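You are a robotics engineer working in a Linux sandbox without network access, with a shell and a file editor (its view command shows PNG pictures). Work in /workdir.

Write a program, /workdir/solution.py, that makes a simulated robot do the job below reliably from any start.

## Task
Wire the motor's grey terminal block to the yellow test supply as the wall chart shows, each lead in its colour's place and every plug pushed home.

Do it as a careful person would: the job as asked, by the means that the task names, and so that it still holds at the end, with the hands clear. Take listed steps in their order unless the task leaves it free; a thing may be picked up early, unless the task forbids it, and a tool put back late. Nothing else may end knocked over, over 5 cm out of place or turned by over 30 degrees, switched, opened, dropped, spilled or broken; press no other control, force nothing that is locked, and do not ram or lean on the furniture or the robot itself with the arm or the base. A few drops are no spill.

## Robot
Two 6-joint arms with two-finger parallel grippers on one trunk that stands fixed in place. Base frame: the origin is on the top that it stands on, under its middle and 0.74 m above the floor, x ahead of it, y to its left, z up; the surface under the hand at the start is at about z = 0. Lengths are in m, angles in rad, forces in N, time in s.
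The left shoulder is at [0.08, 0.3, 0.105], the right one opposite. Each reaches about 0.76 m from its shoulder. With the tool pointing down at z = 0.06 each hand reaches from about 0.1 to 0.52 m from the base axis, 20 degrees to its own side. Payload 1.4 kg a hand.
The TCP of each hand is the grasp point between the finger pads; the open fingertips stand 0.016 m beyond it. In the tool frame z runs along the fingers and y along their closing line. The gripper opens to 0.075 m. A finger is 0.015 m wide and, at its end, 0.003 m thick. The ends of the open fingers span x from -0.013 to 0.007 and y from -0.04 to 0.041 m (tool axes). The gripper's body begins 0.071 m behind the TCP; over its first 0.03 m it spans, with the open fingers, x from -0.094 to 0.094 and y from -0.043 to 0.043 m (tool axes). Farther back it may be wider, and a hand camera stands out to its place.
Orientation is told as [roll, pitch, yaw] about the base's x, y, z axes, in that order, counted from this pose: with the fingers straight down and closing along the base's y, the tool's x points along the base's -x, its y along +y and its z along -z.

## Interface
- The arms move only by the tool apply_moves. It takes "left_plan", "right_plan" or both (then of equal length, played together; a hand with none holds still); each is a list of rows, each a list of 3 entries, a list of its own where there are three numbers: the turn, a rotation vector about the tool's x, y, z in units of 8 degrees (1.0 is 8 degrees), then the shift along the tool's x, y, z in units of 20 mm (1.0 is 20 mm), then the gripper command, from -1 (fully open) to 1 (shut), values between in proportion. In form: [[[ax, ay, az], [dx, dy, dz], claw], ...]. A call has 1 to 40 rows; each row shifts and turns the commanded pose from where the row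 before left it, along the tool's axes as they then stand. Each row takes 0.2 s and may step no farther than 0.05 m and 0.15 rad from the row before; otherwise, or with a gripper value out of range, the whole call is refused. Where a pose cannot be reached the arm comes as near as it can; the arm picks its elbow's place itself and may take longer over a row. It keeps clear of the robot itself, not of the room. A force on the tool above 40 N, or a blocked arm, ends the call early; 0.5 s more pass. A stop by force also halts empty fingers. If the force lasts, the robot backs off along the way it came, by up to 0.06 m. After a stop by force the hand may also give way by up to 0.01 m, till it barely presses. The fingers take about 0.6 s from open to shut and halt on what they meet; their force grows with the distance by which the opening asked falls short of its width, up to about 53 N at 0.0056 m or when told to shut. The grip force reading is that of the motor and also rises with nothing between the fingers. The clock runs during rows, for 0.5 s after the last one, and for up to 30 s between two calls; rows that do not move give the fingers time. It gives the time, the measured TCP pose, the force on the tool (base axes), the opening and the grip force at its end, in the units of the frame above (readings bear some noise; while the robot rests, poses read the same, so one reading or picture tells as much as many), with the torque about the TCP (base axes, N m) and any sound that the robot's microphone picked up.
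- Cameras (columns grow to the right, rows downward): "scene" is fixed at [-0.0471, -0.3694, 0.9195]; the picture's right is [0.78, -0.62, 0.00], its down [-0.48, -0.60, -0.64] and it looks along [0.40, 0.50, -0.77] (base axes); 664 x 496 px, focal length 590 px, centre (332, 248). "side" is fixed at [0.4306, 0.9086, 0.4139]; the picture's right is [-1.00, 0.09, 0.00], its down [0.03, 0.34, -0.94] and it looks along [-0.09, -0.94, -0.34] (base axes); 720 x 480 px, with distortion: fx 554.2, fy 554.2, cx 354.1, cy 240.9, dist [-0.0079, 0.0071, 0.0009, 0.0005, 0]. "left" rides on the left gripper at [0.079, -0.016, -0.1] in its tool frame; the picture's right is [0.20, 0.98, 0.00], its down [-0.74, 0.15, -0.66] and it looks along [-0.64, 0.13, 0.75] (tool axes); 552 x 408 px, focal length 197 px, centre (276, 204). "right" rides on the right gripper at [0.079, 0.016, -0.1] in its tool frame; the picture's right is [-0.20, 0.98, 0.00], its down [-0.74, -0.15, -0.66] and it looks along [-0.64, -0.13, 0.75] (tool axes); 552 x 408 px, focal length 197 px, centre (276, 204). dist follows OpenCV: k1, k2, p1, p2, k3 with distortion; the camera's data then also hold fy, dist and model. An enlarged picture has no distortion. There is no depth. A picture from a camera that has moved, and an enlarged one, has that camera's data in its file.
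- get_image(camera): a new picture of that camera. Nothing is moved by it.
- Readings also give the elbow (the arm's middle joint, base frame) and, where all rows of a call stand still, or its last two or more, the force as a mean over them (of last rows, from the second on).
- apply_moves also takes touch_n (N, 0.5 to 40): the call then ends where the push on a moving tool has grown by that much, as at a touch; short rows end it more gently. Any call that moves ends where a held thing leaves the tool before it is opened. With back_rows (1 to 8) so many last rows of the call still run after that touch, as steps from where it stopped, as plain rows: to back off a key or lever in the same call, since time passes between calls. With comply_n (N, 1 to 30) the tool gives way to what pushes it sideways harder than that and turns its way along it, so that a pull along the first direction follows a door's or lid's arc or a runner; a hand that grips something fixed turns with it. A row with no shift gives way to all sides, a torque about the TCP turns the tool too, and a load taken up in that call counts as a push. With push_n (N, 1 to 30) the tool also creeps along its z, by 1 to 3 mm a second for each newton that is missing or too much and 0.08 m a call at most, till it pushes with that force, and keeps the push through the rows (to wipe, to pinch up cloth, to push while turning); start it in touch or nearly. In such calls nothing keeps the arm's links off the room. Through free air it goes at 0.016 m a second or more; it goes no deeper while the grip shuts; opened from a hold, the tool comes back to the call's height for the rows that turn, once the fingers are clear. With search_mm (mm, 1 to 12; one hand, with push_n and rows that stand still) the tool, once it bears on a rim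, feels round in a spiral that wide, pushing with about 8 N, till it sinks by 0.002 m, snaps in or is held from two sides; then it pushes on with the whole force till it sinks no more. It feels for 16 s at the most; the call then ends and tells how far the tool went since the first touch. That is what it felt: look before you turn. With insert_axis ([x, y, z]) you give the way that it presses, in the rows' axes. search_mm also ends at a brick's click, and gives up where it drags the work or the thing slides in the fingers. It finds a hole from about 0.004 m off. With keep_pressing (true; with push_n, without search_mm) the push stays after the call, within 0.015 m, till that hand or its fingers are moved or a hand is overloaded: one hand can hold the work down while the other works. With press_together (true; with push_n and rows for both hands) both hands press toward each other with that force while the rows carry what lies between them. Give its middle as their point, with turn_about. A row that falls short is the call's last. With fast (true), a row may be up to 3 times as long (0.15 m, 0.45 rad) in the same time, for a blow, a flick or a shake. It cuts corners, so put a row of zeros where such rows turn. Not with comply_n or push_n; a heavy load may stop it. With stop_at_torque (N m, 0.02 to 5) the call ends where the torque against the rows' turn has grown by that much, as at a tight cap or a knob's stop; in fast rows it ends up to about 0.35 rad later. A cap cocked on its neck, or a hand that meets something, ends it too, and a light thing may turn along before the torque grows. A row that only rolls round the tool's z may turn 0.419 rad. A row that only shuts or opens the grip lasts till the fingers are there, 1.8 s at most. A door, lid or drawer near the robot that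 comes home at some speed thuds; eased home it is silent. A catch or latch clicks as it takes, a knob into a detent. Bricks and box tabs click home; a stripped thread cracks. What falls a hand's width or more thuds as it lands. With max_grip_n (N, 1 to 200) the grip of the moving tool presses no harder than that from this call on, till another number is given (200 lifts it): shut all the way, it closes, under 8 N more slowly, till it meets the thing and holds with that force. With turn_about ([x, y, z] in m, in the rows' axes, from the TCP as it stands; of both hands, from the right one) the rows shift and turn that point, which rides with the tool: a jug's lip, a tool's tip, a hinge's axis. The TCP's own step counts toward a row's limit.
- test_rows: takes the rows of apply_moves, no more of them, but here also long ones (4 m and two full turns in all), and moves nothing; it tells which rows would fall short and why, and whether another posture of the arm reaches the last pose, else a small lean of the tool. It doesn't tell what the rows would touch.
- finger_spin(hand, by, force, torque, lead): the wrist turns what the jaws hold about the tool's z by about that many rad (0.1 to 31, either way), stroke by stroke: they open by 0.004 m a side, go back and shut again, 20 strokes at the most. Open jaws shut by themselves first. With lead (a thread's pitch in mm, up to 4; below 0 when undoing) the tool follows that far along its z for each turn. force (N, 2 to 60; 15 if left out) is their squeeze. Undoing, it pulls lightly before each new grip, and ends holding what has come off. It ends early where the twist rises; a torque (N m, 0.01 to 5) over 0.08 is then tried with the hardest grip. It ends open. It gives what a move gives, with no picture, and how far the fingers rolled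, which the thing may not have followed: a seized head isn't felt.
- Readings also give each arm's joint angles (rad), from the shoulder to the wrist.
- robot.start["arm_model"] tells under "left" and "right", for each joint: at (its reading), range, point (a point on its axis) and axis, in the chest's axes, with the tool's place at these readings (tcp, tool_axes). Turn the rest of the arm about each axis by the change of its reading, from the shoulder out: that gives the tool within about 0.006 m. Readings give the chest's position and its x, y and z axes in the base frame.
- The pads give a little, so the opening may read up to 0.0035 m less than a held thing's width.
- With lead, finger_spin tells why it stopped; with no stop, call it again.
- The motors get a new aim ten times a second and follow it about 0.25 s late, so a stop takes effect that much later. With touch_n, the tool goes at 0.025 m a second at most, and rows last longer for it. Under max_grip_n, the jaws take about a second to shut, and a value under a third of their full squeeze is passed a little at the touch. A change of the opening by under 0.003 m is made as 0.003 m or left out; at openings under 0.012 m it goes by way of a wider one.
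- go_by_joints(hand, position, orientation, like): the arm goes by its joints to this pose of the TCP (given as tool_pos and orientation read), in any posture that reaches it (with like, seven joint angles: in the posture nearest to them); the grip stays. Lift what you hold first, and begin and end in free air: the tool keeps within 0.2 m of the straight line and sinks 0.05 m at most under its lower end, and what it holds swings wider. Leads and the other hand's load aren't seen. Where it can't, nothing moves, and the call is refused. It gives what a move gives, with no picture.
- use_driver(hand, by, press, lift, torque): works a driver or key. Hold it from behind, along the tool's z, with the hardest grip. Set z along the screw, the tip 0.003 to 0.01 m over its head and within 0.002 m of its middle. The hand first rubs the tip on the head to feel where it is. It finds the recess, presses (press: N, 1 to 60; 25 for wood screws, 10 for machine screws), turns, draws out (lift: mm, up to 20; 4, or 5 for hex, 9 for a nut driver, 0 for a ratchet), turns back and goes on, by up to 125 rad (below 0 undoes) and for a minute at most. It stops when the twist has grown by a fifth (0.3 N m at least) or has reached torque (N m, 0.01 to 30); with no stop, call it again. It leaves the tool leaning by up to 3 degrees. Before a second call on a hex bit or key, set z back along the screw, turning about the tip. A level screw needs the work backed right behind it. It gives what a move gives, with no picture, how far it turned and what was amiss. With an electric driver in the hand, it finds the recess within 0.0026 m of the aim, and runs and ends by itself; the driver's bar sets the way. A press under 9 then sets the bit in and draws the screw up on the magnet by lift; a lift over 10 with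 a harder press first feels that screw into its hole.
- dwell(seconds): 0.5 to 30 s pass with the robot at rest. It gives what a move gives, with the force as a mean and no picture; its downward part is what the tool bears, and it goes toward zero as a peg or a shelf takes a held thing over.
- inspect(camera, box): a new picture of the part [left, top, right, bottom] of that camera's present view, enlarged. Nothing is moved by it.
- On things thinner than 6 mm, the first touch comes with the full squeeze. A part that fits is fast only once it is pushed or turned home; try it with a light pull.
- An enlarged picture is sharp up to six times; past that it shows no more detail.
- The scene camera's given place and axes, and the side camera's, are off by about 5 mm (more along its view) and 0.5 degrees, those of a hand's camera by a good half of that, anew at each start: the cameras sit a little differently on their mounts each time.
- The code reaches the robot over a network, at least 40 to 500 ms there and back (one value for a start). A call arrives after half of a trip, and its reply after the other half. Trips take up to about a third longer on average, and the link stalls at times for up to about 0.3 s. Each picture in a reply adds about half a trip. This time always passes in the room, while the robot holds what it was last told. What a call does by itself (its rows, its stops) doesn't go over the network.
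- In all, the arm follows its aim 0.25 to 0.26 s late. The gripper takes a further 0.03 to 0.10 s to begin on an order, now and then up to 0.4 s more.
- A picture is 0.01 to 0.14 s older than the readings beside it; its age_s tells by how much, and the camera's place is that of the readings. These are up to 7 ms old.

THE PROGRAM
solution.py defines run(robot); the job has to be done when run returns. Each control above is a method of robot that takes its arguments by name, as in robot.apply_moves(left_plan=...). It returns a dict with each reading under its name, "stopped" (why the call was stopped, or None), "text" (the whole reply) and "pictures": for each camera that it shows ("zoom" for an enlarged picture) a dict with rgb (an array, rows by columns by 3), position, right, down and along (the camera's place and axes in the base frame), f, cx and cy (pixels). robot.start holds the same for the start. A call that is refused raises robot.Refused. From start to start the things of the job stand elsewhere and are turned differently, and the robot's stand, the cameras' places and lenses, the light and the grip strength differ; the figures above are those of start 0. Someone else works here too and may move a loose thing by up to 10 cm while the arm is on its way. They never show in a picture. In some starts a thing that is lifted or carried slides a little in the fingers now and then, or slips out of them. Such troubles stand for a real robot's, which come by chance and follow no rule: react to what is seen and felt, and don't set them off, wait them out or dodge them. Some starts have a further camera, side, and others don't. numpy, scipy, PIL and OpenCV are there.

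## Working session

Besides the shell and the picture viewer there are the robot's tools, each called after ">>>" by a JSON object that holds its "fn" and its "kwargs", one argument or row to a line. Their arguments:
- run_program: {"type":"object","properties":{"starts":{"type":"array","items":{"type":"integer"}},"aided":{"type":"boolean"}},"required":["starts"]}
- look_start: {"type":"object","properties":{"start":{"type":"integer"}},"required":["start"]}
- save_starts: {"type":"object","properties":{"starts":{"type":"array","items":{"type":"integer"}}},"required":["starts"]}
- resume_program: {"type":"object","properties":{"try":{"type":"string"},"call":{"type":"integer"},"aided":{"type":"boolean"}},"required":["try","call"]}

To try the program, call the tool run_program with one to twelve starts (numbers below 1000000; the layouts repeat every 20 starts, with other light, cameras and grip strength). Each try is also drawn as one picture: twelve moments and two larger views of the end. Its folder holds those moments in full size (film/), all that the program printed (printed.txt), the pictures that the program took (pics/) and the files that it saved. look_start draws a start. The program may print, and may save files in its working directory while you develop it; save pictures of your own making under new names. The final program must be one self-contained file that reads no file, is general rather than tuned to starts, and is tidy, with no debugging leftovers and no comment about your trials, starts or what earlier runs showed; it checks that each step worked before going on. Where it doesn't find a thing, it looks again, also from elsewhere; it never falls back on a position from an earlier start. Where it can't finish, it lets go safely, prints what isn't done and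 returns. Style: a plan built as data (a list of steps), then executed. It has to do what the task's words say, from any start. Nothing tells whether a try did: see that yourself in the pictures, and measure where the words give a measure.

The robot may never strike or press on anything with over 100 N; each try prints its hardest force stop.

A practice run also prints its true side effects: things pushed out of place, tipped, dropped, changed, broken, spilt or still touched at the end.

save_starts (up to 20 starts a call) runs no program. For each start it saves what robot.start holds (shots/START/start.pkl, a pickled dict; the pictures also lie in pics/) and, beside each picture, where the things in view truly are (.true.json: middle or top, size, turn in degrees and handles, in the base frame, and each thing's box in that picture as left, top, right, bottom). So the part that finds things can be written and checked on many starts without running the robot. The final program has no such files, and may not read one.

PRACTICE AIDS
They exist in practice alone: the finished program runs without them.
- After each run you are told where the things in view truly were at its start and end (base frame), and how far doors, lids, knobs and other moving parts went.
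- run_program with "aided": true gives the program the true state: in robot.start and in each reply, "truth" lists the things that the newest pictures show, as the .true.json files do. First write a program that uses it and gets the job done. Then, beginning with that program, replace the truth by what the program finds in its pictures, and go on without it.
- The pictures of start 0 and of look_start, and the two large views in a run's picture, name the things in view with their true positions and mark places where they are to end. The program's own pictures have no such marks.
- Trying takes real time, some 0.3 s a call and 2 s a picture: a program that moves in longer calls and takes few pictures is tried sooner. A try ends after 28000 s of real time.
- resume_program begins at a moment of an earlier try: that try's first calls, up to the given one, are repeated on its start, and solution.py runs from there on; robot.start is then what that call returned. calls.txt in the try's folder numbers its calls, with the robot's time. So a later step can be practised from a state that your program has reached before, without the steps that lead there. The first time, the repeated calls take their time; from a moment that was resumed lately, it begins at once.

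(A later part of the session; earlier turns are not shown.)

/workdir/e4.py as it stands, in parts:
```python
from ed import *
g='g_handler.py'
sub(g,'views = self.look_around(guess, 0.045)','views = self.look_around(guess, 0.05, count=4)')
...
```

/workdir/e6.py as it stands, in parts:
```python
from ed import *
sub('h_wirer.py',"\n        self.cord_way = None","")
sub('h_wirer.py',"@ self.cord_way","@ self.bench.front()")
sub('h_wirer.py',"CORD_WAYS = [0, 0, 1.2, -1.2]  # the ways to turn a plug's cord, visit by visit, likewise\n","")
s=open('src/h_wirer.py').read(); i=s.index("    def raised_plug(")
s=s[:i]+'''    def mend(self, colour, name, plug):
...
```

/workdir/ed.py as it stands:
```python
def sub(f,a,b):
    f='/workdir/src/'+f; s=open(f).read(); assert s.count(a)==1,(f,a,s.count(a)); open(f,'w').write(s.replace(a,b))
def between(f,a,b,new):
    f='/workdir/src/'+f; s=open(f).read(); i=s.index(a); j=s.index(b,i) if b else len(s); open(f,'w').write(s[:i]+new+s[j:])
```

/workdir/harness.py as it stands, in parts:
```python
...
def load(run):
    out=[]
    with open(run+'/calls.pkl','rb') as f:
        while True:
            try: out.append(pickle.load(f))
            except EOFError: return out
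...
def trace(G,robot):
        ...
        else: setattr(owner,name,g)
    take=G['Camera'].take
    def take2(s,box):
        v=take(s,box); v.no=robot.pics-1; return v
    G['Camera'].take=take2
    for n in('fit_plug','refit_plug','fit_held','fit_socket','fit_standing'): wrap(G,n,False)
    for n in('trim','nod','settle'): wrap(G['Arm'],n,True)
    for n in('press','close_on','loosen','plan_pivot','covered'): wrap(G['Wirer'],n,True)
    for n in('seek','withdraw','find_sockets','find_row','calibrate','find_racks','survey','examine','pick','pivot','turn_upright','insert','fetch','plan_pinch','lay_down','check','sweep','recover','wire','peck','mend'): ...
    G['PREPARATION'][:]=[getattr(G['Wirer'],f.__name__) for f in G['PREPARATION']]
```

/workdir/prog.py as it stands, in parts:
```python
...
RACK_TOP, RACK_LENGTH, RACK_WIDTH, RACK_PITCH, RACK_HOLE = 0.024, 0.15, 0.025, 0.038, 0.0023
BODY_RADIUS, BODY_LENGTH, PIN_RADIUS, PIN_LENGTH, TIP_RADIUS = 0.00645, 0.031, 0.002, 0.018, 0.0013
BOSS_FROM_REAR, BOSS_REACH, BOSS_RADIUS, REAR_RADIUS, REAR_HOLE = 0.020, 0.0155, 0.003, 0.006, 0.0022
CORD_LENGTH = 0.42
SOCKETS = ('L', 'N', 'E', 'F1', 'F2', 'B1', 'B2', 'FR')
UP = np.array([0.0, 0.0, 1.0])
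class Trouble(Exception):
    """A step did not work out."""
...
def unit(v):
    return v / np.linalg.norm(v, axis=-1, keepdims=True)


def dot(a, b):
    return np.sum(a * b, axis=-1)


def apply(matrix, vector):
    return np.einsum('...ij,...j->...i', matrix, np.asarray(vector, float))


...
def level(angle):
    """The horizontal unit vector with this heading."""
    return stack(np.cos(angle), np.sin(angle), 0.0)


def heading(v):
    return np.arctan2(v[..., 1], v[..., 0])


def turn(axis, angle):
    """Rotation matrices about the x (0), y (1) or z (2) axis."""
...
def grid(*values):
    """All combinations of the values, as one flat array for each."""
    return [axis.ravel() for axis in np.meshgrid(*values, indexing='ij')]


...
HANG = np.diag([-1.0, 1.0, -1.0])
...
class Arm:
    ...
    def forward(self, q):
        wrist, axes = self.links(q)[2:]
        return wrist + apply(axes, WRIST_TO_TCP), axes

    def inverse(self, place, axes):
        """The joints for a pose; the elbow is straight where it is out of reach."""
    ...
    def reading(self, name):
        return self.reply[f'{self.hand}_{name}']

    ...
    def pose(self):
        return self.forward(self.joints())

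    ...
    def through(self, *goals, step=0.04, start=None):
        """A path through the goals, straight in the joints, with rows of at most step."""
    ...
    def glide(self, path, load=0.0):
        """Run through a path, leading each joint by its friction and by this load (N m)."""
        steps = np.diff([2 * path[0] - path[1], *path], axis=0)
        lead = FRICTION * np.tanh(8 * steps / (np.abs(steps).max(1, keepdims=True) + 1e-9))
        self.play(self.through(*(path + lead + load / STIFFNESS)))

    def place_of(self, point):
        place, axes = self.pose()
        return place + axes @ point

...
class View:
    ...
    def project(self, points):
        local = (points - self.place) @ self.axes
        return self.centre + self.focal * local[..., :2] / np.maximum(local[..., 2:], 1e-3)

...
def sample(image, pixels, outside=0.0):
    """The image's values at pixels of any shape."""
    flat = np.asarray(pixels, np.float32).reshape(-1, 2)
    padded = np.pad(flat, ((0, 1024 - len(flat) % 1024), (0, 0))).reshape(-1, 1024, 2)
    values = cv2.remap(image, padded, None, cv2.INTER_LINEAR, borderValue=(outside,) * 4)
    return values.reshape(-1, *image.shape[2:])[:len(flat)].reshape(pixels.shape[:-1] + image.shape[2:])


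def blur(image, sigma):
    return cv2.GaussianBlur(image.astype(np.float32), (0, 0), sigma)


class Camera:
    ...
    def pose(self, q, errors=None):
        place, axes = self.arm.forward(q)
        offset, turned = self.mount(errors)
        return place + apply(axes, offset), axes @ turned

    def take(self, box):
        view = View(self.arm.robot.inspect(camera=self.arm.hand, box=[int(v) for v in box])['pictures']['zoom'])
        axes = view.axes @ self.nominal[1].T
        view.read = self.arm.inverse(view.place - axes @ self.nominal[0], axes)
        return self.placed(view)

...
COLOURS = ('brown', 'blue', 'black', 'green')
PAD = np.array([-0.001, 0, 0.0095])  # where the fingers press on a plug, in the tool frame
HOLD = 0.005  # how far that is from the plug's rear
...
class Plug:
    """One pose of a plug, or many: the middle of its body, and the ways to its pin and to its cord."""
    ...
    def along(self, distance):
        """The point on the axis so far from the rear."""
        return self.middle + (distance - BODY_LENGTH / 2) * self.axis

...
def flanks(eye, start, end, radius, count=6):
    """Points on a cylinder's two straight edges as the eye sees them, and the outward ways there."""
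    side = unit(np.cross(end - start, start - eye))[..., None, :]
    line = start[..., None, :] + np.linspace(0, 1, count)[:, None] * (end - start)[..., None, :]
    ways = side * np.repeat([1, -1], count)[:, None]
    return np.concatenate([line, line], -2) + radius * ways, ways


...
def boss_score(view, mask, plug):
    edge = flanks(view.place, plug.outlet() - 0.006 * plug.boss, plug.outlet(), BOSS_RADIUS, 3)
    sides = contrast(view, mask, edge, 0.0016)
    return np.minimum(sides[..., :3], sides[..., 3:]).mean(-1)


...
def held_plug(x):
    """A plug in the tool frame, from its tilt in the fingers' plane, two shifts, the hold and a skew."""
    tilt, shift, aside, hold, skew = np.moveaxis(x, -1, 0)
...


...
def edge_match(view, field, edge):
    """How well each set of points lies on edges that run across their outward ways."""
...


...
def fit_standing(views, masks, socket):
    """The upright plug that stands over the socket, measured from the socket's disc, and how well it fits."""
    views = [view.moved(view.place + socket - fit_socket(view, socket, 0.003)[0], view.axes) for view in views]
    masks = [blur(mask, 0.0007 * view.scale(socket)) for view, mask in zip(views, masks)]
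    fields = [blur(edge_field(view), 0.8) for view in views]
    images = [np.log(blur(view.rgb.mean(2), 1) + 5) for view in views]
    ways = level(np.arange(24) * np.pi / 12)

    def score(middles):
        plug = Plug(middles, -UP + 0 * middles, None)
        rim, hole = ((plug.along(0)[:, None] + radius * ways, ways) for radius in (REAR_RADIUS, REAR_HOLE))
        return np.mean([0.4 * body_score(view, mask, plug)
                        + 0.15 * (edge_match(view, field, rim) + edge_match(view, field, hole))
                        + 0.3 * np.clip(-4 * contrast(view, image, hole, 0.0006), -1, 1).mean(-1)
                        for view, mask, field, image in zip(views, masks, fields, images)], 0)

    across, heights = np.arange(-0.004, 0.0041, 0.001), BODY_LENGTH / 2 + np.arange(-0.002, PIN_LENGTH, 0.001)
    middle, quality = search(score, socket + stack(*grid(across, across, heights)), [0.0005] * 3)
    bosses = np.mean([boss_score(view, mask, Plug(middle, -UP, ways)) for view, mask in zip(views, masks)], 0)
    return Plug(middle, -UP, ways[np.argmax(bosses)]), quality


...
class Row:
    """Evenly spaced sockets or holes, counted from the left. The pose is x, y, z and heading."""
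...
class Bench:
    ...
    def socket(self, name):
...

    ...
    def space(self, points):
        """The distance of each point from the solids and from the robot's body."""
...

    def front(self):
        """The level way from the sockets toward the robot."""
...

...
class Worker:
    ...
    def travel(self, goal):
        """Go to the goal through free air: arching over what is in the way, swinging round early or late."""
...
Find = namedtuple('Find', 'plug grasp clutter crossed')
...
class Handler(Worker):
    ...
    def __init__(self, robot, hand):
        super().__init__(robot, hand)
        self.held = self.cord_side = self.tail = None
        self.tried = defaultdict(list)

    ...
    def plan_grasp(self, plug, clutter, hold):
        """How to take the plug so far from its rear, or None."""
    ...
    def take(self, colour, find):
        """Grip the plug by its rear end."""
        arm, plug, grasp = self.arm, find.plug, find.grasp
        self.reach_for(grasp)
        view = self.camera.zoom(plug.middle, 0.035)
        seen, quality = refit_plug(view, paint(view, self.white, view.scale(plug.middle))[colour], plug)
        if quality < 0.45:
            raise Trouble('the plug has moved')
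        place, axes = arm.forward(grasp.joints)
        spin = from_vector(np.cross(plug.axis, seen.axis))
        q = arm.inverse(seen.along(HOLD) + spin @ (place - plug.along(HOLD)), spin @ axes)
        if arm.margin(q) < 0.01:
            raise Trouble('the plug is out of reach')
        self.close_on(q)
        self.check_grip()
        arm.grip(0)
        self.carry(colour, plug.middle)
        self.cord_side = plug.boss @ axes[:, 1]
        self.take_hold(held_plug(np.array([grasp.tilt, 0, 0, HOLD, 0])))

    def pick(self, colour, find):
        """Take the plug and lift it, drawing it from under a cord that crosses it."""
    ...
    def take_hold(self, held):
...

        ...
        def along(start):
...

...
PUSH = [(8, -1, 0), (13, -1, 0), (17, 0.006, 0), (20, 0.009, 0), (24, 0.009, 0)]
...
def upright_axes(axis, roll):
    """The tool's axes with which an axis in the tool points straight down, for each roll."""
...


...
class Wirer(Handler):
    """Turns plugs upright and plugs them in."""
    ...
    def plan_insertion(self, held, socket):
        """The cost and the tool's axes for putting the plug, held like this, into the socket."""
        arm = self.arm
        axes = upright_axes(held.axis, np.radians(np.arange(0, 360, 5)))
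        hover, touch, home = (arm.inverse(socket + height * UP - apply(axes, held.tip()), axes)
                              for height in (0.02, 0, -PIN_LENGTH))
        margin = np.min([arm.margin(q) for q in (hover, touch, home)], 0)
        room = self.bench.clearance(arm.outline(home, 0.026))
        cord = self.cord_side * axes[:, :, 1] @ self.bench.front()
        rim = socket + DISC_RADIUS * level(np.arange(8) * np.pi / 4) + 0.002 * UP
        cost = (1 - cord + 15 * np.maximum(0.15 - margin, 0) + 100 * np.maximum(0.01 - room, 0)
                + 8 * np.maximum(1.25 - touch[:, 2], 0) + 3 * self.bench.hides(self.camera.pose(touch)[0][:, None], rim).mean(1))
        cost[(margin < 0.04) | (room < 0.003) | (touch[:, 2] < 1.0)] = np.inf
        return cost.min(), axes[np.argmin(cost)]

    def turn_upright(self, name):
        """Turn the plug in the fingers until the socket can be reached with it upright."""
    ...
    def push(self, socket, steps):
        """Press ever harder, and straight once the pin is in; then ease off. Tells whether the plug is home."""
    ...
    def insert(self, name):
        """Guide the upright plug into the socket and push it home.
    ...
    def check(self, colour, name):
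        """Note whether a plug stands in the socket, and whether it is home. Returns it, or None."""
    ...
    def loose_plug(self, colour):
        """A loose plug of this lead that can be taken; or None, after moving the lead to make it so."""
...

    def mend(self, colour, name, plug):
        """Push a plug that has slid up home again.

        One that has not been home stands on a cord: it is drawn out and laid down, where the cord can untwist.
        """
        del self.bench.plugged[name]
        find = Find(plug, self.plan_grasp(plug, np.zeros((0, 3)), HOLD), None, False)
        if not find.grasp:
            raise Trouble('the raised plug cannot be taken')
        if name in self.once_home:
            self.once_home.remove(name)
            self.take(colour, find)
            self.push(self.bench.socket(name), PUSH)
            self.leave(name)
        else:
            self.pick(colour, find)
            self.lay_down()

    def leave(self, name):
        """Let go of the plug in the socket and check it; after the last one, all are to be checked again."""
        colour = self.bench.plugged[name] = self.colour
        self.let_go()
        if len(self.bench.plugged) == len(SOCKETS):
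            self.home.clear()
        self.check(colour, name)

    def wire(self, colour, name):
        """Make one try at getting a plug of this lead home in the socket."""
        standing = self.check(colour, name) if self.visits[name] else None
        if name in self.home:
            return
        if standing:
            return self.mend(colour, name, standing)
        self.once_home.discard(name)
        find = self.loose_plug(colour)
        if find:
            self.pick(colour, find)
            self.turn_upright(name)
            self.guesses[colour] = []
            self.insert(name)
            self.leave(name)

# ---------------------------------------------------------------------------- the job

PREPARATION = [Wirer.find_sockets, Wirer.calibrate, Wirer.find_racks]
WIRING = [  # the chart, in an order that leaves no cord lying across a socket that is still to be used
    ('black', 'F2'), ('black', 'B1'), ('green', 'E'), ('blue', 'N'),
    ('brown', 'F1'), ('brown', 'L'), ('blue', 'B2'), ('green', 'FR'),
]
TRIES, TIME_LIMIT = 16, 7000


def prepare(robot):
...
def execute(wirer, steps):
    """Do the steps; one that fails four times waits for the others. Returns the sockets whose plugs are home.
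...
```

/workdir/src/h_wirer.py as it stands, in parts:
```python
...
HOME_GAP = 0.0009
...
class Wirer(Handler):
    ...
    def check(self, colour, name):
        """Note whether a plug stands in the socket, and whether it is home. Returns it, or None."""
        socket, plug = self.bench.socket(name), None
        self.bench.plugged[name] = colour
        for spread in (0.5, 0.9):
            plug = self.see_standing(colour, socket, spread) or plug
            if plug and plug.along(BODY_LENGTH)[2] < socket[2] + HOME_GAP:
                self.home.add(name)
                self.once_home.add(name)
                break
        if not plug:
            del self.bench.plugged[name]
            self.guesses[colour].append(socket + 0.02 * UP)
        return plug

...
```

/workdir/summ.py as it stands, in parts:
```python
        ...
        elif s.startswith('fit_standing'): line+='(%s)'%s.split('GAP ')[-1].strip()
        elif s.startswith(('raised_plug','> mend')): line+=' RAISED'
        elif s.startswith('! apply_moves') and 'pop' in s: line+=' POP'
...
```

View /workdir/v/a.png

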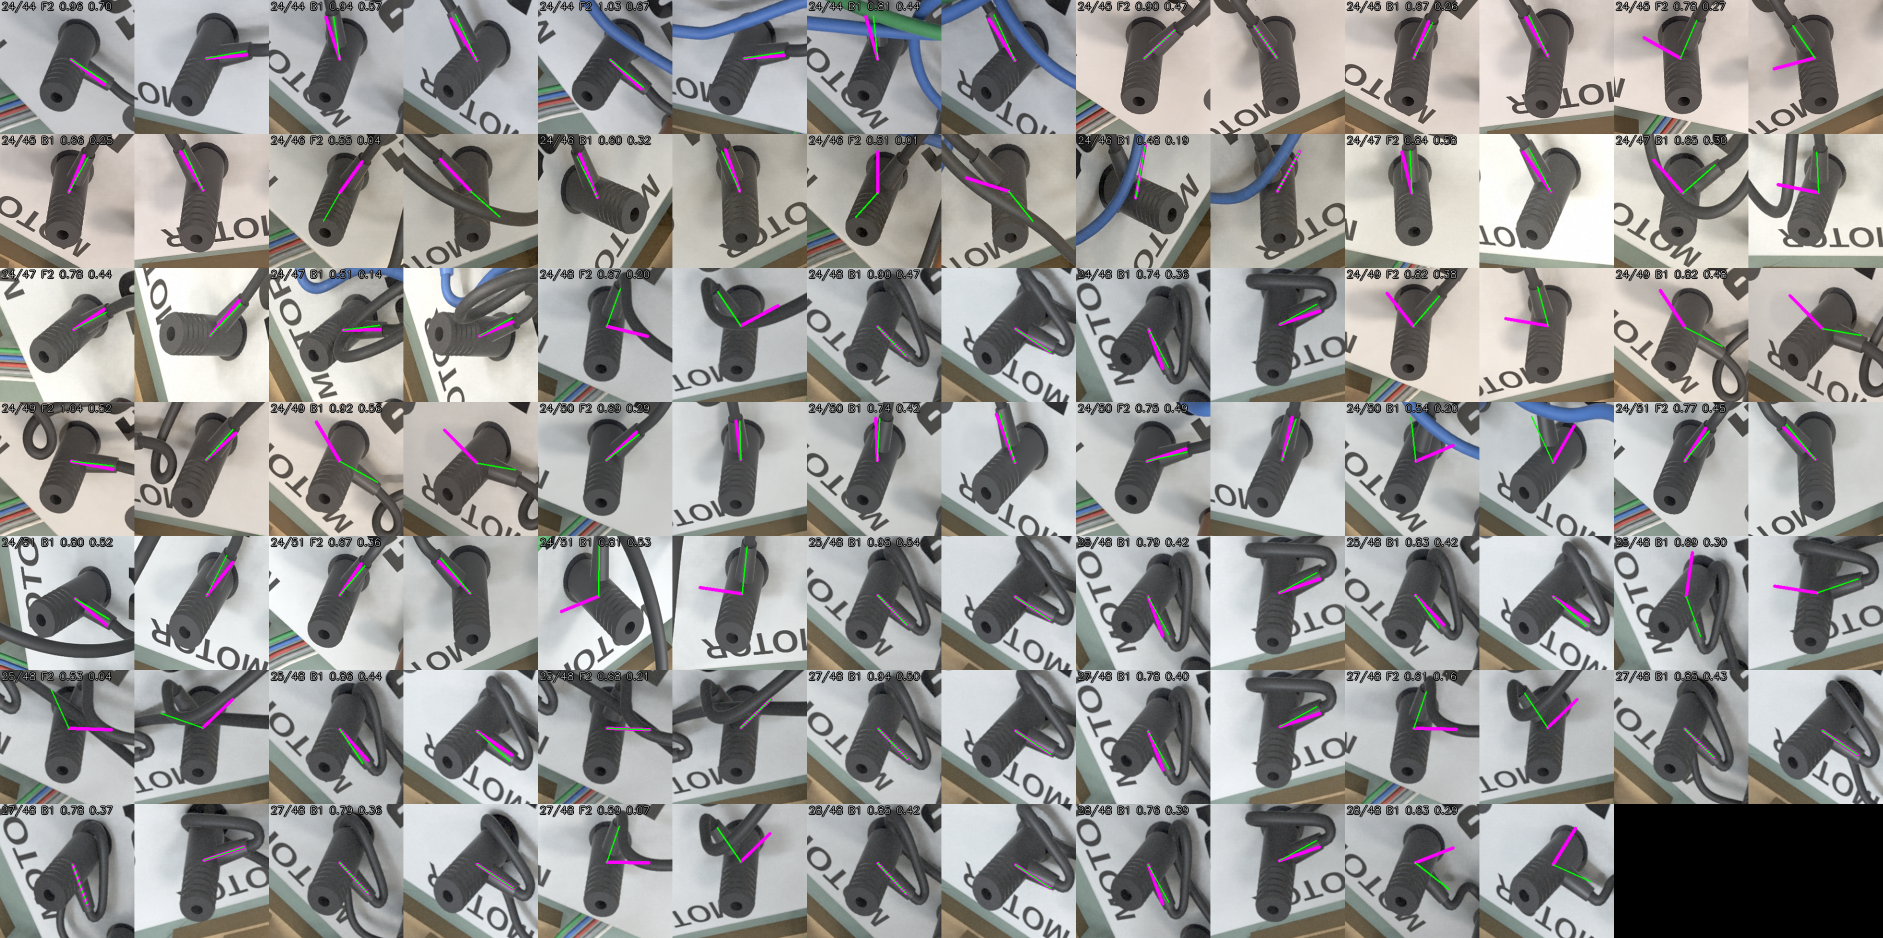

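```bash
cd /workdir && cat > e1.py <<'EOF'
from ed import *
sub('d_plug.py','''    bosses = np.mean([boss_score(view, mask, Plug(middle, -UP, ways)) for view, mask in zip(views, masks)], 0)
    return Plug(middle, -UP, ways[np.argmax(bosses)]), quality
''','''    plugs = Plug(middle, -UP, ways)
    root, outlet = plugs.outlet() - 0.007 * ways, plugs.outlet()
    bosses = np.mean([boss_score(view, mask, plugs) + 0.08 * ways @ unit(view.place - middle)
                      + 1.6 * edge_match(view, blur(field, 2), flanks(view.place, root, outlet, BOSS_RADIUS, 4))
                      + 0.3 * sample(mask, view.project(np.linspace(root, outlet, 5))).min(0)
                      for view, mask, field in zip(views, masks, fields)], 0)
    return Plug(middle, -UP, ways[np.argmax(bosses)]), quality
''')
sub('g_handler.py','self.held = self.cord_side = self.tail = None','self.held = self.boss = self.tail = None')
sub('g_handler.py','self.cord_side = plug.boss @ axes[:, 1]','self.boss = plug.boss @ axes')
sub('h_wirer.py','cord = self.cord_side * axes','cord = self.boss[1] * axes')
s=open('src/h_wirer.py').read()
a=s.index('    def mend(self'); b=s.index('    def leave(self')
s=s[:a]+'''    def plan_stretch(self, anchor):
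        """The joints along a straight way from the anchor on which the held plug's boss faces it."""
        arm, bench = self.arm, self.bench
        way, rise = grid(np.radians(np.arange(0, 360, 10)), (0.25, 0.5, 0.8))
        ways = unit(level(way) + np.outer(rise, UP))
        spans = anchor + np.linspace(0.03, CORD_LENGTH + 0.06, 16)[:, None] * ways[:, None]
        beyond = (spans[:, -1] - bench.socket('FR')) @ level(bench.block.pose[3])
        usable = (bench.space(spans).min(1) > 0.005) & (beyond < 0.03) & (ways @ bench.front() > 0.1)
        index, roll = grid(np.flatnonzero(usable), np.radians(np.arange(0, 360, 15)))
        axes = upright_axes(self.held.axis, roll)
        q = arm.inverse(spans[index, 6:] - apply(axes, PAD)[:, None], axes[:, None])
        margin, room = arm.margin(q).min(1), self.room(q).min(1)
        cost = (3 * dot(apply(axes, self.boss), level(way[index])) + np.abs(rise[index] - 0.5)
                - ways[index] @ bench.front() + 10 * np.maximum(0.15 - margin, 0))
        cost[(margin < 0.05) | (room < 0.02)] = np.inf
        return q[np.argmin(cost)] if (cost < 0).any() else None

    def stretch(self):
        """Draw the lead gently taut against its plugged end, which takes the kinks out of its cord."""
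        arm, anchor = self.arm, self.anchor(self.colour)
        path = None if anchor is None else self.plan_stretch(anchor)
        if path is None:
            return
        self.travel(path[0])
        lags = []
        for q in arm.through(*path[1:], step=0.012):
            arm.glide(arm.through(q, step=0.005))
            place, axes = arm.forward(q)
            lags.append((place + axes @ PAD - arm.place_of(PAD)) @ unit(place - anchor))
            if lags[-1] > min(lags) + 0.009:
                break
        arm.glide(arm.through(path[0], step=0.02))

    def raised_plug(self, name, plug):
        """The plug that stands too high in the socket, with its grasp."""
        del self.bench.plugged[name]
        grasp = self.plan_grasp(plug, np.zeros((0, 3)), HOLD)
        if not grasp:
            raise Trouble('the raised plug cannot be taken')
        return Find(plug, grasp, None, False)

'''+s[b:]
a=s.index('    def wire(self')
s=s[:a]+'''    def wire(self, colour, name):
        """Make one try at getting a plug of this lead home in the socket.

        A plug that has slid up is pushed home again. One that has not been home stands on a cord:
        it is drawn out, and its cord is straightened.
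        """
        standing = self.check(colour, name) if self.visits[name] else None
        if name in self.home:
            return
        slid_up = standing and name in self.once_home
        self.once_home.discard(name)
        find = self.raised_plug(name, standing) if standing else self.loose_plug(colour)
        if not find:
            return
        if slid_up:
            self.take(colour, find)
            self.push(self.bench.socket(name), PUSH)
        else:
            self.pick(colour, find)
            if standing:
                self.stretch()
            self.turn_upright(name)
            self.guesses[colour] = []
            self.insert(name)
        self.leave(name)
'''
open('src/h_wirer.py','w').write(s)
EOF
python3 e1.py; sed -i "s/'peck','mend')/'peck','stretch','raised_plug')/" harness.py; sed -i "s/elif s.startswith(('raised_plug','> mend')): line+=' RAISED'/elif s.startswith(('> raised_plug','> mend')): line+=' RAISED'\n        elif s.startswith('> stretch'): line+=' STRETCH'/" summ.py; bash mk.sh z_res
cat > t26.py <<'EOF'
"""is there a stretch for each anchor?"""
import sys,pickle,harness,time
from prog import *
for run in sys.argv[1:]:
    calls=harness.load('runs/'+run); S=pickle.load(open('runs/%s/state.pkl'%run,'rb'))
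    class Rb:
        start=calls[0][2]
        def dwell(s,**k): return s.start
        def go_by_joints(s,**k): return s.start
    w=Wirer(Rb(),'left'); w.arm.errors=S['err']; w.arm.opening=0
    w.bench.supply.pose,w.bench.block.pose=S['rows'][:2]
    for p in S['rows'][2:]:
        r=Row(4,RACK_PITCH,RACK_TOP,RACK_HOLE); r.pose=p; w.bench.racks.append(r)
    print(run,S['rows'][1].round(2))
    for n in SOCKETS:
        w.bench.plugged={k:'x' for k in SOCKETS}; line=n; t=time.process_time()
        for tilt in (0.26,):
          for b in (0,90,180,270):
            w.take_hold(held_plug(np.array([tilt,0,0,HOLD,0]))); y=np.array([0,1.,0]); w.boss=np.cos(np.radians(b))*y+np.sin(np.radians(b))*np.cross(y,w.held.axis)
            a=w.bench.socket(n)+0.011*UP; q=w.plan_stretch(a)
            if q is None: line+=' | NONE'; continue
            p,ax=w.arm.forward(q[-1]); way=unit(p-a)
            line+=' | h%4.0f e%2.0f off%3.0f m%.2f'%(np.degrees(heading(way)),np.degrees(np.arcsin(way[2])),np.degrees(np.arccos(-(ax@w.boss)@unit(way*[1,1,0]))),w.arm.margin(q).min())
        print(line,'%.1fs'%((time.process_time()-t)/4))
EOF
for s in 44 45 46 47 48 49 50 51; do python3 -c "
import pickle;print($s,pickle.load(open('runs/024_start$s/state.pkl','rb'))['rows'][1].round(2))"; done; python3 t26.py 024_start48 024_start46 024_start47 024_start45
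```

```text
44 [ 0.41  0.02  0.04 -1.58]
45 [ 0.4   0.14  0.04 -1.56]
46 [ 0.41  0.34  0.04 -1.56]
47 [ 0.37 -0.02  0.04 -1.57]
48 [ 0.42  0.03  0.04 -1.57]
49 [ 0.39  0.03  0.04 -1.57]
50 [ 0.4   0.03  0.04 -1.57]
51 [ 0.42  0.33  0.04 -1.57]
024_start48 [ 0.42  0.03  0.04 -1.57]
L | h-140 e15 off 10 m0.15 | h 150 e15 off 30 m0.15 | h 150 e15 off 15 m0.15 | h 150 e15 off 75 m0.06 1.1s
N | h-140 e15 off 10 m0.13 | h 140 e15 off 20 m0.14 | h 140 e15 off 10 m0.15 | h 140 e15 off 85 m0.10 1.0s
E | h-140 e15 off 25 m0.12 | h 130 e15 off 25 m0.15 | h 140 e15 off 10 m0.13 | h 130 e15 off 80 m0.09 0.9s
F1 | NONE | NONE | NONE | NONE 0.7s
F2 | NONE | NONE | NONE | NONE 0.7s
B1 | NONE | NONE | NONE | NONE 0.5s
B2 | NONE | NONE | NONE | NONE 0.5s
FR | NONE | NONE | NONE | NONE 0.5s
024_start46 [ 0.41  0.34  0.04 -1.56]
L | h-120 e15 off  0 m0.05 | h-170 e15 off 40 m0.15 | h-180 e15 off  0 m0.16 | h-170 e15 off 50 m0.09 1.2s
N | NONE | h-180 e15 off 30 m0.14 | h-180 e15 off  0 m0.18 | h-170 e15 off 50 m0.05 1.1s
E | NONE | h-180 e15 off 30 m0.15 | h-180 e15 off  0 m0.17 | h-180 e15 off 60 m0.08 0.9s
F1 | NONE | NONE | NONE | NONE 0.8s
F2 | NONE | NONE | NONE | NONE 0.8s
B1 | NONE | NONE | NONE | NONE 0.7s
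B2 | NONE | NONE | NONE | NONE 0.7s
FR | NONE | NONE | NONE | NONE 0.6s
024_start47 [ 0.37 -0.02  0.04 -1.57]
L | h-160 e15 off 20 m0.06 | h 130 e15 off 10 m0.13 | h 140 e15 off 25 m0.16 | NONE 1.0s
N | h-170 e15 off 25 m0.07 | h 130 e15 off 25 m0.18 | h 130 e15 off 20 m0.16 | NONE 0.9s
E | h 180 e15 off 30 m0.07 | h 120 e15 off 15 m0.15 | h 130 e15 off 20 m0.15 | NONE 0.8s
F1 | NONE | NONE | NONE | NONE 0.7s
F2 | NONE | NONE | NONE | NONE 0.5s
B1 | NONE | NONE | NONE | NONE 0.5s
B2 | NONE | NONE | NONE | NONE 0.5s
FR | NONE | NONE | NONE | NONE 0.4s
024_start45 [ 0.4   0.14  0.04 -1.56]
L | h-130 e15 off  5 m0.18 | h 160 e15 off 10 m0.17 | h 170 e15 off  5 m0.15 | h 160 e15 off 65 m0.08 1.1s
N | h-140 e15 off 10 m0.16 | h 150 e15 off 15 m0.18 | h 160 e15 off  5 m0.18 | h 160 e15 off 65 m0.07 1.0s
E | h-150 e15 off 15 m0.05 | h 150 e15 off 15 m0.19 | h 160 e15 off  5 m0.15 | h 150 e15 off 75 m0.11 0.8s
F1 | NONE | NONE | NONE | NONE 0.8s
F2 | NONE | NONE | NONE | NONE 0.7s
B1 | NONE | NONE | NONE | NONE 0.6s
B2 | NONE | NONE | NONE | NONE 0.5s
FR | NONE | NONE | NONE | NONE 0.5s
```

```bash
cd /workdir && cat > e1.py <<'EOF'
from ed import *
s=open('src/h_wirer.py').read()
a=s.index('    def plan_stretch(self'); b=s.index('    def stretch(self')
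s=s[:a]+'''    def plan_stretch(self, anchor):
        """The joints along a straight way from the anchor on which the held plug's boss faces it, or None."""
        arm, bench = self.arm, self.bench
        way, rise = grid(np.radians(np.arange(0, 360, 10)), (0.3, 0.55, 0.9))
        ways = unit(level(way) + np.outer(rise, UP))
        spans = anchor + np.linspace(0.03, CORD_LENGTH + 0.06, 16)[:, None] * ways[:, None]
        beyond = (spans[:, -1] - bench.socket('FR')) @ level(bench.block.pose[3])
        usable = (bench.space(spans).min(1) > 0.005) & (beyond < 0.03) & (ways @ bench.front() > 0.1)
        index, lean, roll = grid(np.flatnonzero(usable), (0, -0.3, -0.6), np.radians(np.arange(-105, 106, 15)))
        pads, ways = spans[index, 6:], ways[index]
        axes = turn(2, heading(pads - arm.base)) @ (turn(1, lean) @ turn(2, roll) @ HANG)[:, None]
        q = arm.inverse(pads - apply(axes, PAD), axes)
        margin, cord = arm.margin(q).min(1), -np.einsum('ni,nij->nj', ways, axes[:, -2])
        cost = (-3 * cord @ self.boss + 2 * np.abs(cord @ self.held.axis - 0.4) - 0.5 * ways @ bench.front()
                + 10 * np.maximum(0.15 - margin, 0))
        usable = np.flatnonzero((margin > 0.05) & (cord @ self.boss > 0))
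        return next((q[k] for k in usable[np.argsort(cost[usable])] if self.room(q[k]).min() > 0.02), None)

'''+s[b:]
open('src/h_wirer.py','w').write(s)
EOF
python3 e1.py; bash mk.sh z_res; sed -i "s/np.degrees(np.arccos(-(ax@w.boss)@unit(way\*\[1,1,0\]))),w.arm.margin(q).min())/np.degrees(np.arccos(-(ax@w.boss)@way)),-(ax@w.held.axis)@way,w.arm.margin(q).min())/; s/off%3.0f m%.2f/off%3.0f p%4.1f m%.2f/" t26.py;  python3 t26.py 024_start48 024_start46 024_start47 024_start45
```

```text
024_start48 [ 0.42  0.03  0.04 -1.57]
L | h-140 e18 off 13 p 0.2 m0.14 | h 140 e18 off 24 p 0.4 m0.16 | h 140 e18 off 13 p 0.2 m0.14 | h 141 e30 off 27 p-0.1 m0.18 0.1s
N | h-140 e18 off 13 p 0.2 m0.14 | h 140 e18 off 24 p 0.4 m0.15 | h 140 e18 off 13 p 0.2 m0.14 | h-141 e30 off 27 p-0.1 m0.19 0.1s
E | h-141 e30 off  8 p 0.1 m0.14 | h-141 e30 off 26 p 0.4 m0.16 | h 130 e18 off 12 p 0.2 m0.14 | h-151 e30 off 26 p-0.1 m0.16 0.1s
F1 | h 180 e18 off 19 p 0.2 m0.15 | h 179 e18 off 15 p 0.3 m0.23 | h 120 e18 off 19 p 0.2 m0.18 | h 180 e18 off 17 p-0.1 m0.13 0.0s
F2 | h-161 e30 off 13 p 0.2 m0.18 | h 179 e18 off 22 p 0.3 m0.18 | h 111 e30 off 22 p 0.3 m0.15 | h 179 e30 off 13 p 0.0 m0.13 0.0s
B1 | h 170 e18 off 24 p 0.3 m0.15 | h 169 e18 off 22 p 0.4 m0.22 | h 121 e18 off 22 p 0.2 m0.27 | h 111 e30 off 10 p 0.1 m0.16 0.0s
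B2 | h 159 e18 off 18 p 0.3 m0.30 | h 169 e18 off 30 p 0.4 m0.15 | h 121 e18 off 18 p 0.3 m0.24 | h 169 e30 off  9 p 0.1 m0.15 0.0s
FR | h 159 e18 off 18 p 0.3 m0.36 | h 159 e18 off 31 p 0.5 m0.28 | h 121 e17 off 21 p 0.3 m0.19 | h 159 e18 off 10 p-0.0 m0.37 0.0s
024_start46 [ 0.41  0.34  0.04 -1.56]
L | h-121 e18 off 29 p 0.3 m0.18 | h-179 e18 off 22 p 0.3 m0.51 | h-170 e18 off 22 p 0.3 m0.15 | h-169 e30 off  9 p 0.1 m0.15 0.1s
N | h 161 e30 off 39 p 0.3 m0.25 | h-169 e18 off 22 p 0.3 m0.24 | h-180 e18 off 15 p 0.2 m0.16 | h-179 e30 off 13 p 0.0 m0.20 0.1s
E | h 151 e30 off 35 p 0.3 m0.23 | h 170 e18 off 24 p 0.4 m0.18 | h-180 e18 off 17 p 0.2 m0.16 | h 171 e30 off 18 p-0.0 m0.23 0.1s
F1 | h 161 e30 off 37 p 0.3 m0.22 | h 170 e18 off 24 p 0.4 m0.19 | h 161 e30 off 14 p 0.2 m0.18 | h 161 e30 off 24 p-0.1 m0.22 0.1s
F2 | h 151 e30 off 34 p 0.3 m0.26 | h 160 e18 off 24 p 0.4 m0.21 | h 151 e30 off 15 p 0.2 m0.20 | h 151 e30 off 27 p-0.1 m0.26 0.1s
B1 | h 151 e30 off 34 p 0.3 m0.18 | h 160 e18 off 21 p 0.4 m0.17 | h 151 e30 off 15 p 0.2 m0.15 | h 151 e30 off 27 p-0.1 m0.18 0.0s
B2 | h 141 e30 off 33 p 0.3 m0.22 | h 150 e18 off 21 p 0.4 m0.19 | h 150 e18 off 15 p 0.2 m0.19 | h 141 e30 off 28 p-0.1 m0.22 0.0s
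FR | h 131 e30 off 33 p 0.3 m0.25 | h 140 e18 off 25 p 0.4 m0.21 | h 140 e18 off 14 p 0.2 m0.21 | h 131 e30 off 28 p-0.1 m0.25 0.0s
024_start47 [ 0.37 -0.02  0.04 -1.57]
L | h-131 e30 off  7 p 0.1 m0.14 | h 140 e18 off 20 p 0.3 m0.15 | h 140 e18 off  7 p 0.1 m0.15 | h 140 e18 off 37 p-0.1 m0.17 0.1s
N | h 130 e18 off 26 p 0.2 m0.18 | h 130 e18 off 20 p 0.3 m0.16 | h 130 e18 off 19 p 0.2 m0.15 | h 130 e18 off 35 p-0.1 m0.18 0.1s
E | h-141 e30 off 12 p 0.0 m0.16 | h 120 e18 off 21 p 0.4 m0.16 | h 120 e18 off 17 p 0.2 m0.15 | h 121 e30 off 32 p-0.1 m0.15 0.1s
F1 | h 170 e18 off 22 p 0.2 m0.16 | h 110 e18 off 24 p 0.4 m0.20 | h 110 e18 off 21 p 0.2 m0.19 | h 179 e30 off 21 p-0.0 m0.19 0.0s
F2 | h 159 e18 off 15 p 0.1 m0.30 | h 169 e18 off 16 p 0.3 m0.16 | h 101 e30 off 22 p 0.3 m0.16 | h 169 e30 off 14 p 0.0 m0.13 0.0s
B1 | h 160 e18 off 24 p 0.3 m0.15 | h 111 e18 off 22 p 0.4 m0.33 | h 101 e30 off 21 p 0.4 m0.15 | h 101 e30 off 11 p 0.1 m0.19 0.0s
B2 | h 149 e18 off 18 p 0.3 m0.27 | h 159 e18 off 30 p 0.4 m0.16 | h 111 e18 off 18 p 0.3 m0.30 | h 159 e30 off  9 p 0.2 m0.14 0.0s
FR | h 149 e18 off 27 p 0.4 m0.34 | h 149 e18 off 33 p 0.5 m0.17 | h 111 e17 off 20 p 0.3 m0.27 | h 149 e18 off  7 p 0.0 m0.33 0.0s
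024_start45 [ 0.4   0.14  0.04 -1.56]
L | h-130 e18 off 13 p 0.2 m0.17 | h 170 e18 off 24 p 0.4 m0.18 | h 161 e30 off 14 p 0.2 m0.16 | h 161 e30 off 26 p-0.1 m0.21 0.1s
N | h-140 e18 off 16 p 0.2 m0.15 | h 160 e18 off 21 p 0.4 m0.20 | h 160 e18 off 14 p 0.2 m0.19 | h 160 e18 off 29 p-0.1 m0.21 0.1s
E | h-150 e18 off 19 p 0.2 m0.13 | h 160 e18 off 20 p 0.3 m0.16 | h 160 e18 off 17 p 0.2 m0.16 | h 151 e30 off 29 p-0.1 m0.18 0.1s
F1 | h-161 e30 off 15 p 0.2 m0.17 | h-170 e18 off 20 p 0.3 m0.18 | h 131 e30 off 15 p 0.2 m0.20 | h-161 e30 off 28 p-0.1 m0.18 0.1s
F2 | h-171 e30 off 14 p 0.2 m0.13 | h 130 e18 off 24 p 0.4 m0.24 | h 140 e18 off 16 p 0.2 m0.15 | h 131 e30 off 25 p-0.1 m0.14 0.0s
B1 | h-171 e30 off 13 p 0.2 m0.19 | h 180 e18 off 24 p 0.4 m0.17 | h 121 e30 off 13 p 0.2 m0.19 | h-171 e30 off 22 p-0.0 m0.22 0.0s
B2 | h 179 e30 off 22 p 0.3 m0.15 | h 179 e18 off 15 p 0.2 m0.26 | h 120 e18 off 20 p 0.2 m0.23 | h 179 e30 off 17 p-0.0 m0.16 0.0s
FR | h 179 e30 off 16 p 0.3 m0.19 | h 170 e18 off 28 p 0.4 m0.18 | h 111 e30 off 21 p 0.3 m0.19 | h 179 e30 off 15 p 0.0 m0.25 0.0s
```

```bash
cd /workdir && python3 summ.py 024_start49 | cut -c1-220 | head -24; grep -n "^\[12[45][0-9] " runs/024_start49/dev.txt | cut -c1-140 | tail -12; sed -n 1255,1260p runs/024_start49/calls.txt | cut -c1-150
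```

```text
== 024_start49
 S
[79 t112 p40] black F2: e e S e e PICK@136(177,13,6 c3.58 o0.021 t-60 X) w11.9 -54? P16g8 6 INS@169 6 5 6 *~~~ 6 * DONE CHECK(-0.5 0.72)
[243 t329 p86] black B1: S e PICK@279(134,342,14 c5.21 o0.021 t98) w12.6 !!@298 pick the arm stopped: stopped in row 2 (left hand): the held thing lef;
[301 t396 p108] black B1: e S e FETCH@344(108,325,6) c w2.3
[370 t494 p136] black B1: e S e FETCH@413(169,285,6) c w2.4
[438 t588 p164] black B1: e PICK@445(259,85,16 c1.51 o0.026 t90) w12.0 84 P20g8 20 INS@477 20 20 20 * 20 * 20 * 20 * DONE CHECK(-0.5 0.74)
[582 t751 p189] green E: e e S e PICK@632(200,118,6 c0.38 o0.026 t90) w11.8 91 P16g8 11 INS@664 11 11 11 * DONE CHECK(1.9 0.78)(1.8 0.77)
[710 t914 p231] green E: CHECK(1.8 0.77)(1.7 0.76) w12.0 CHECK(1.8 0.76)(1.6 0.77)
[757 t985 p240] green E: CHECK(2.0 0.78)(1.5 0.77) PICK@767(394,234,72 c0.05 o0.026 t7) w12.1 POP 9 INS@780 9 9 9 * 9 * DONE CHECK(-0.4 0.73)
[843 t1091 p259] black F2: CHECK(-0.1 0.73) B1: CHECK(-0.5 0.71) E: CHECK(-0.2 0.75) N: e PICK@865(207,-141,6 c0.77 o0.026 t-75) w11.9 -79 P16g8 13 INS@898 13 12 13 * 13 * 13 * 13 * DONE CHECK(-2.6 0.78)
[1002 t1273 p290] brown F1: e PICK@1009(192,19,6 c0.35 o0.026 t90) w11.8 92 P16g8 19 INS@1043 19 19 19 * 19 * DONE CHECK(-0.2 0.82)
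[1105 t1392 p309] brown L: S e FETCH@1141(184,305,6) w2.7
[1158 t1463 p330] brown L: e PICK@1174(202,134,6 c1.49 o0.026 t-75) w12.1 -76? P16g8 12 INS@1213 12 12 12 * DONE CHECK(3.2 0.76)(3.0 0.74)
[1258 t1590 p352] brown L: CHECK(3.2 0.75)(3.0 0.74) !!@1272 wire the plug is out of reach;
[1275 t1613 p357] brown L: CHECK(3.0 0.75)(3.1 0.74) PICK@1285(393,318,73 c0.05 o0.026 t7) !!@1289 pick the plug is out of reach;
[1292 t1634 p362] blue B2: e PICK@1299(360,172,6 c1.23 o0.021 t98) w11.9 !!@1318 pick the arm stopped: stopped in row 6 (left hand): the held thing lef;
[1321 t1676 p366] blue B2: S e FETCH@1357(366,171,6) c w2.5
[1383 t1769 p391] blue B2: e S e FETCH@1426(314,153,6) w2.7
[1442 t1853 p415] blue B2: e PICK@1458(257,143,6 c0.34 o0.026 t90) w11.9 92 P28g8 25 INS@1490 25 25 25 * DONE CHECK(-0.3 0.81)
[1540 t1981 p435] green FR: e S e FETCH@1583(196,368,6) w2.9
[1600 t2062 p459] green FR: e PICK@1607(199,121,6 c0.35 o0.026 t90) w11.9 93 P32g8 31 INS@1643 30 30 30 * DONE CHECK(-0.4 0.78)
[1687 t2178 p475] brown L: CHECK(3.3 0.76)(3.1 0.74) PICK@1697(394,318,73 c0.05 o0.026 t7) !!@1701 pick the plug is out of reach;
[1704 t2202 p480] brown L: CHECK(3.2 0.75)(3.2 0.75) PICK@1714(394,318,74 c0.05 o0.026 t7) !!@1718 pick the plug is out of reach;
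653:[1245 t1573 p348]   seek  -> True 
654:[1245 t1573 p348] DONE L
655:[1248 t1576 p348]  > check (brown L)
656:[1253 t1583 p350]    fit_socket (V348 [0.393  0.3184 0.0548] 0.003) -> ([0.3937 0.3188 0.0548] 0.52610683) 
657:[1253 t1583 p350]    fit_socket (V349 [0.393  0.3184 0.0548] 0.003) -> ([0.3929 0.3167 0.0548] 0.54770225) 
658:[1253 t1583 p350]   fit_standing ((V348 V349) (. .) [0.393  0.3184 0.0548]) -> (Plug([393. 319.  73.] ax[-0. -0. -1.] boss[-0.3  1.   0.
659:[1258 t1590 p352]    fit_socket (V350 [0.393  0.3184 0.0548] 0.003) -> ([0.3925 0.3169 0.0548] 0.58326006) 
660:[1258 t1590 p352]    fit_socket (V351 [0.393  0.3184 0.0548] 0.003) -> ([0.3933 0.3182 0.0548] 0.52279454) 
661:[1258 t1590 p352]   fit_standing ((V350 V351) (. .) [0.393  0.3184 0.0548]) -> (Plug([393. 318.  73.] ax[-0. -0. -1.] boss[-0.3  1.   0.
662:[1258 t1590 p352]  check  -> Plug([393. 318.  73.] ax[-0. -0. -1.] boss[-0.3  1.   0. ]) 
663:[1258 t1590 p352] > wire (brown L)
664:[1258 t1590 p352]  > check (brown L)
1255 1587.2 s apply_moves
1256 1587.2 s inspect
1257 1590.5 s apply_moves
1258 1590.5 s inspect
1259 1591.8 s apply_moves
1260 1594.2 s apply_moves
```

View /workdir/runs/024_start46/film.png

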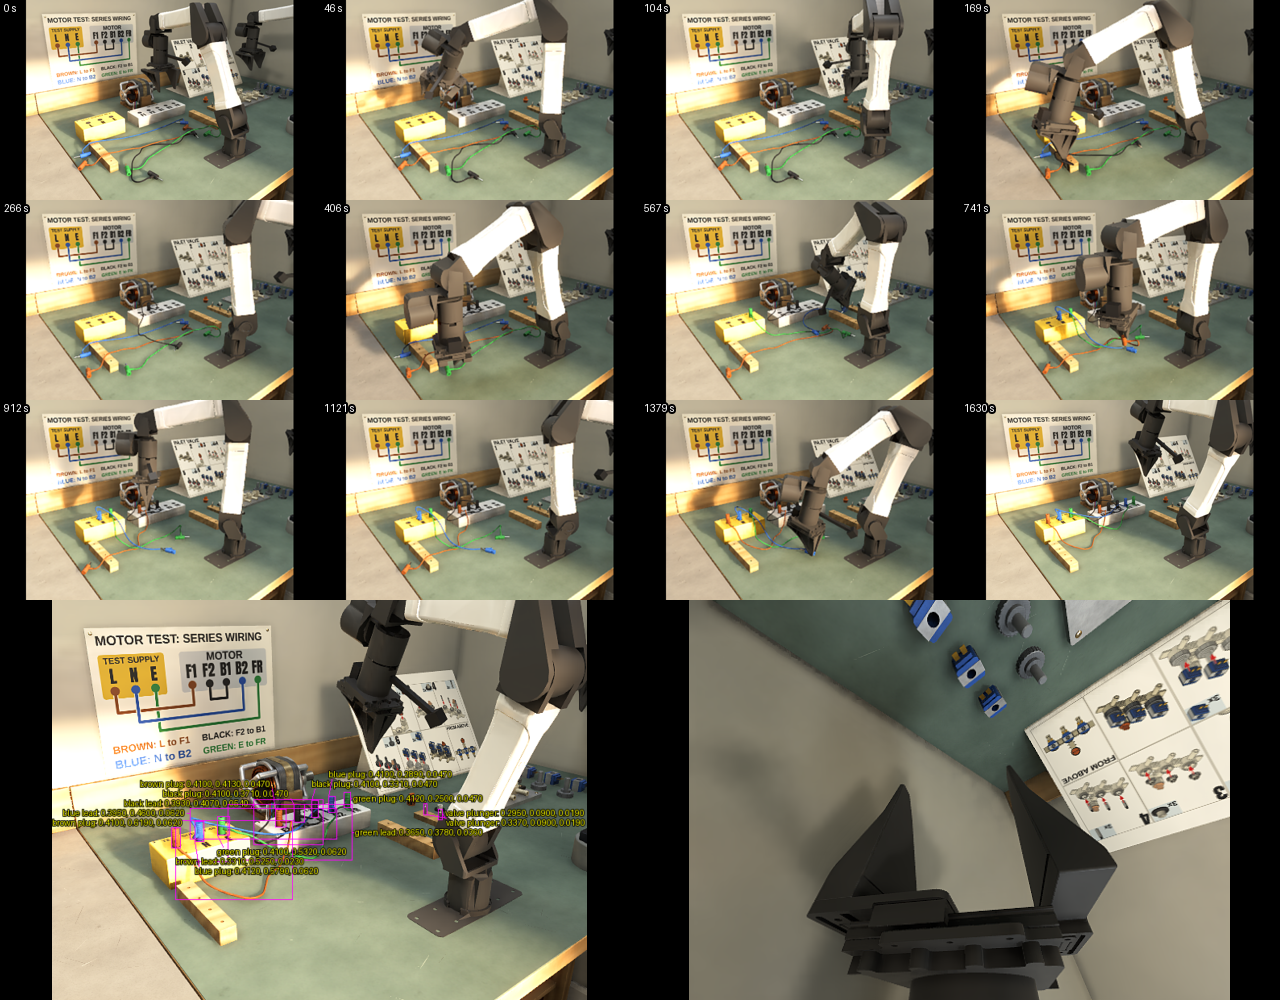

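```bash
cd /workdir && cat > e1.py <<'EOF'
from ed import *
sub('h_wirer.py','''            if plug and plug.along(BODY_LENGTH)[2] < socket[2] + HOME_GAP:
                self.home.add(name)
                self.once_home.add(name)
                break
        if not plug:
''','''            gap = plug.along(BODY_LENGTH)[2] - socket[2] if plug else np.inf
            if -1.5 * HOME_GAP < gap < HOME_GAP:
                break
        if gap < HOME_GAP:
            self.home.add(name)
            self.once_home.add(name)
        elif not plug:
''')
EOF
python3 e1.py; cat > res_cfg.py <<'EOF'
import os
RUN='024_'+os.getcwd().split('_')[-1]
def dev(w):
    n={'48':2,'49':6}[RUN[-2:]]
    for c,k in WIRING[:n]: w.bench.plugged[k]=c; w.visits[k]=1
    for c,k in WIRING[:n-1]: w.home.add(k); w.once_home.add(k)
    w.arm.opening=0; w.leads={c:np.zeros((0,3)) for c in COLOURS}
    st=Wirer.stretch
    def stretch(s):
        gl=s.arm.glide
        def glide(*a,**k):
            gl(*a,**k); p=s.arm.place_of(PAD); an=s.anchor(s.colour); d=np.linalg.norm(p-an)
            s.arm.robot.say('PULL %.3f lag %.1f F %.1f'%(d,1e3*(np.linalg.norm(s.arm.forward(a[0][-1])[0]+s.arm.forward(a[0][-1])[1]@PAD-an)-d),np.array(s.arm.reading('ft_force'))@unit(p-an)))
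            if s.arm.robot.n%4==0: s.camera.take((138,60,414,264))
        s.arm.glide=glide
        try: st(s)
        finally: del s.arm.glide
        s.camera.take((138,60,414,264))
    Wirer.stretch=stretch
    globals()['TRIES']=4
    execute(w,WIRING[:n])
EOF
bash mk.sh z_res
```

```text
(no output)
```

>>> {"fn": "resume_program", "kwargs": {
  "try": "024_start48",
  "call": 292
}}

```text
start 48: the program ran to its end; ended at 559 s after 136 calls; force stops 0; side effects: none; picture: runs/029_start48/film.png
truly, at the start (base frame, m): black lead middle [0.186, 0.211, 0.01]; black plug middle [0.202, 0.392, 0.007], turned 102.0 degrees; black plug middle [0.188, 0.004, 0.005], turned -172.0 degrees; green lead middle [0.203, 0.217, 0.011]; green plug middle [0.231, 0.396, 0.007], turned 169.0 degrees; green plug middle [0.236, 0.007, 0.007], turned 130.0 degrees; brown lead middle [0.266, 0.06, 0.012]; brown plug middle [0.241, 0.255, 0.006], turned -94.0 degrees; brown plug middle [0.222, -0.036, 0.007], turned -85.0 degrees; blue lead middle [0.243, 0.076, 0.009]; blue plug middle [0.151, 0.268, 0.007], turned -62.0 degrees; inlet filter middle [0.415, -0.25, 0.014], turned -90.0 degrees; valve diaphragm middle [0.35, -0.275, 0.007], turned 90.0 degrees; valve plunger middle [0.337, -0.21, 0.019], turned 90.0 degrees; valve diaphragm middle [0.29, -0.275, 0.007], turned 90.0 degrees; valve diaphragm middle [0.23, -0.275, 0.007], turned 90.0 degrees
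truly, at the end (base frame, m): black lead middle [0.346, 0.089, 0.037]; black plug middle [0.415, 0.035, 0.047], turned 86.0 degrees; black plug middle [0.41, 0.071, 0.047], turned -169.0 degrees; green lead middle [0.311, 0.232, 0.006]; green plug middle [0.419, 0.381, 0.006], turned 143.0 degrees; green plug middle [0.235, 0.03, 0.007], turned 98.0 degrees; brown lead middle [0.265, 0.059, 0.012]; brown plug middle [0.242, 0.254, 0.007], turned -93.0 degrees; brown plug middle [0.219, -0.036, 0.007], turned -88.0 degrees; blue lead middle [0.244, 0.076, 0.009]; blue plug middle [0.151, 0.268, 0.007], turned -62.0 degrees; valve diaphragm middle [0.23, -0.275, 0.007], turned 90.0 degrees; valve diaphragm middle [0.35, -0.275, 0.007], turned 90.0 degrees; inlet filter middle [0.415, -0.25, 0.014], turned -90.0 degrees; valve leaflet middle [0.594, -0.435, 0.133], turned -90.0 degrees
```

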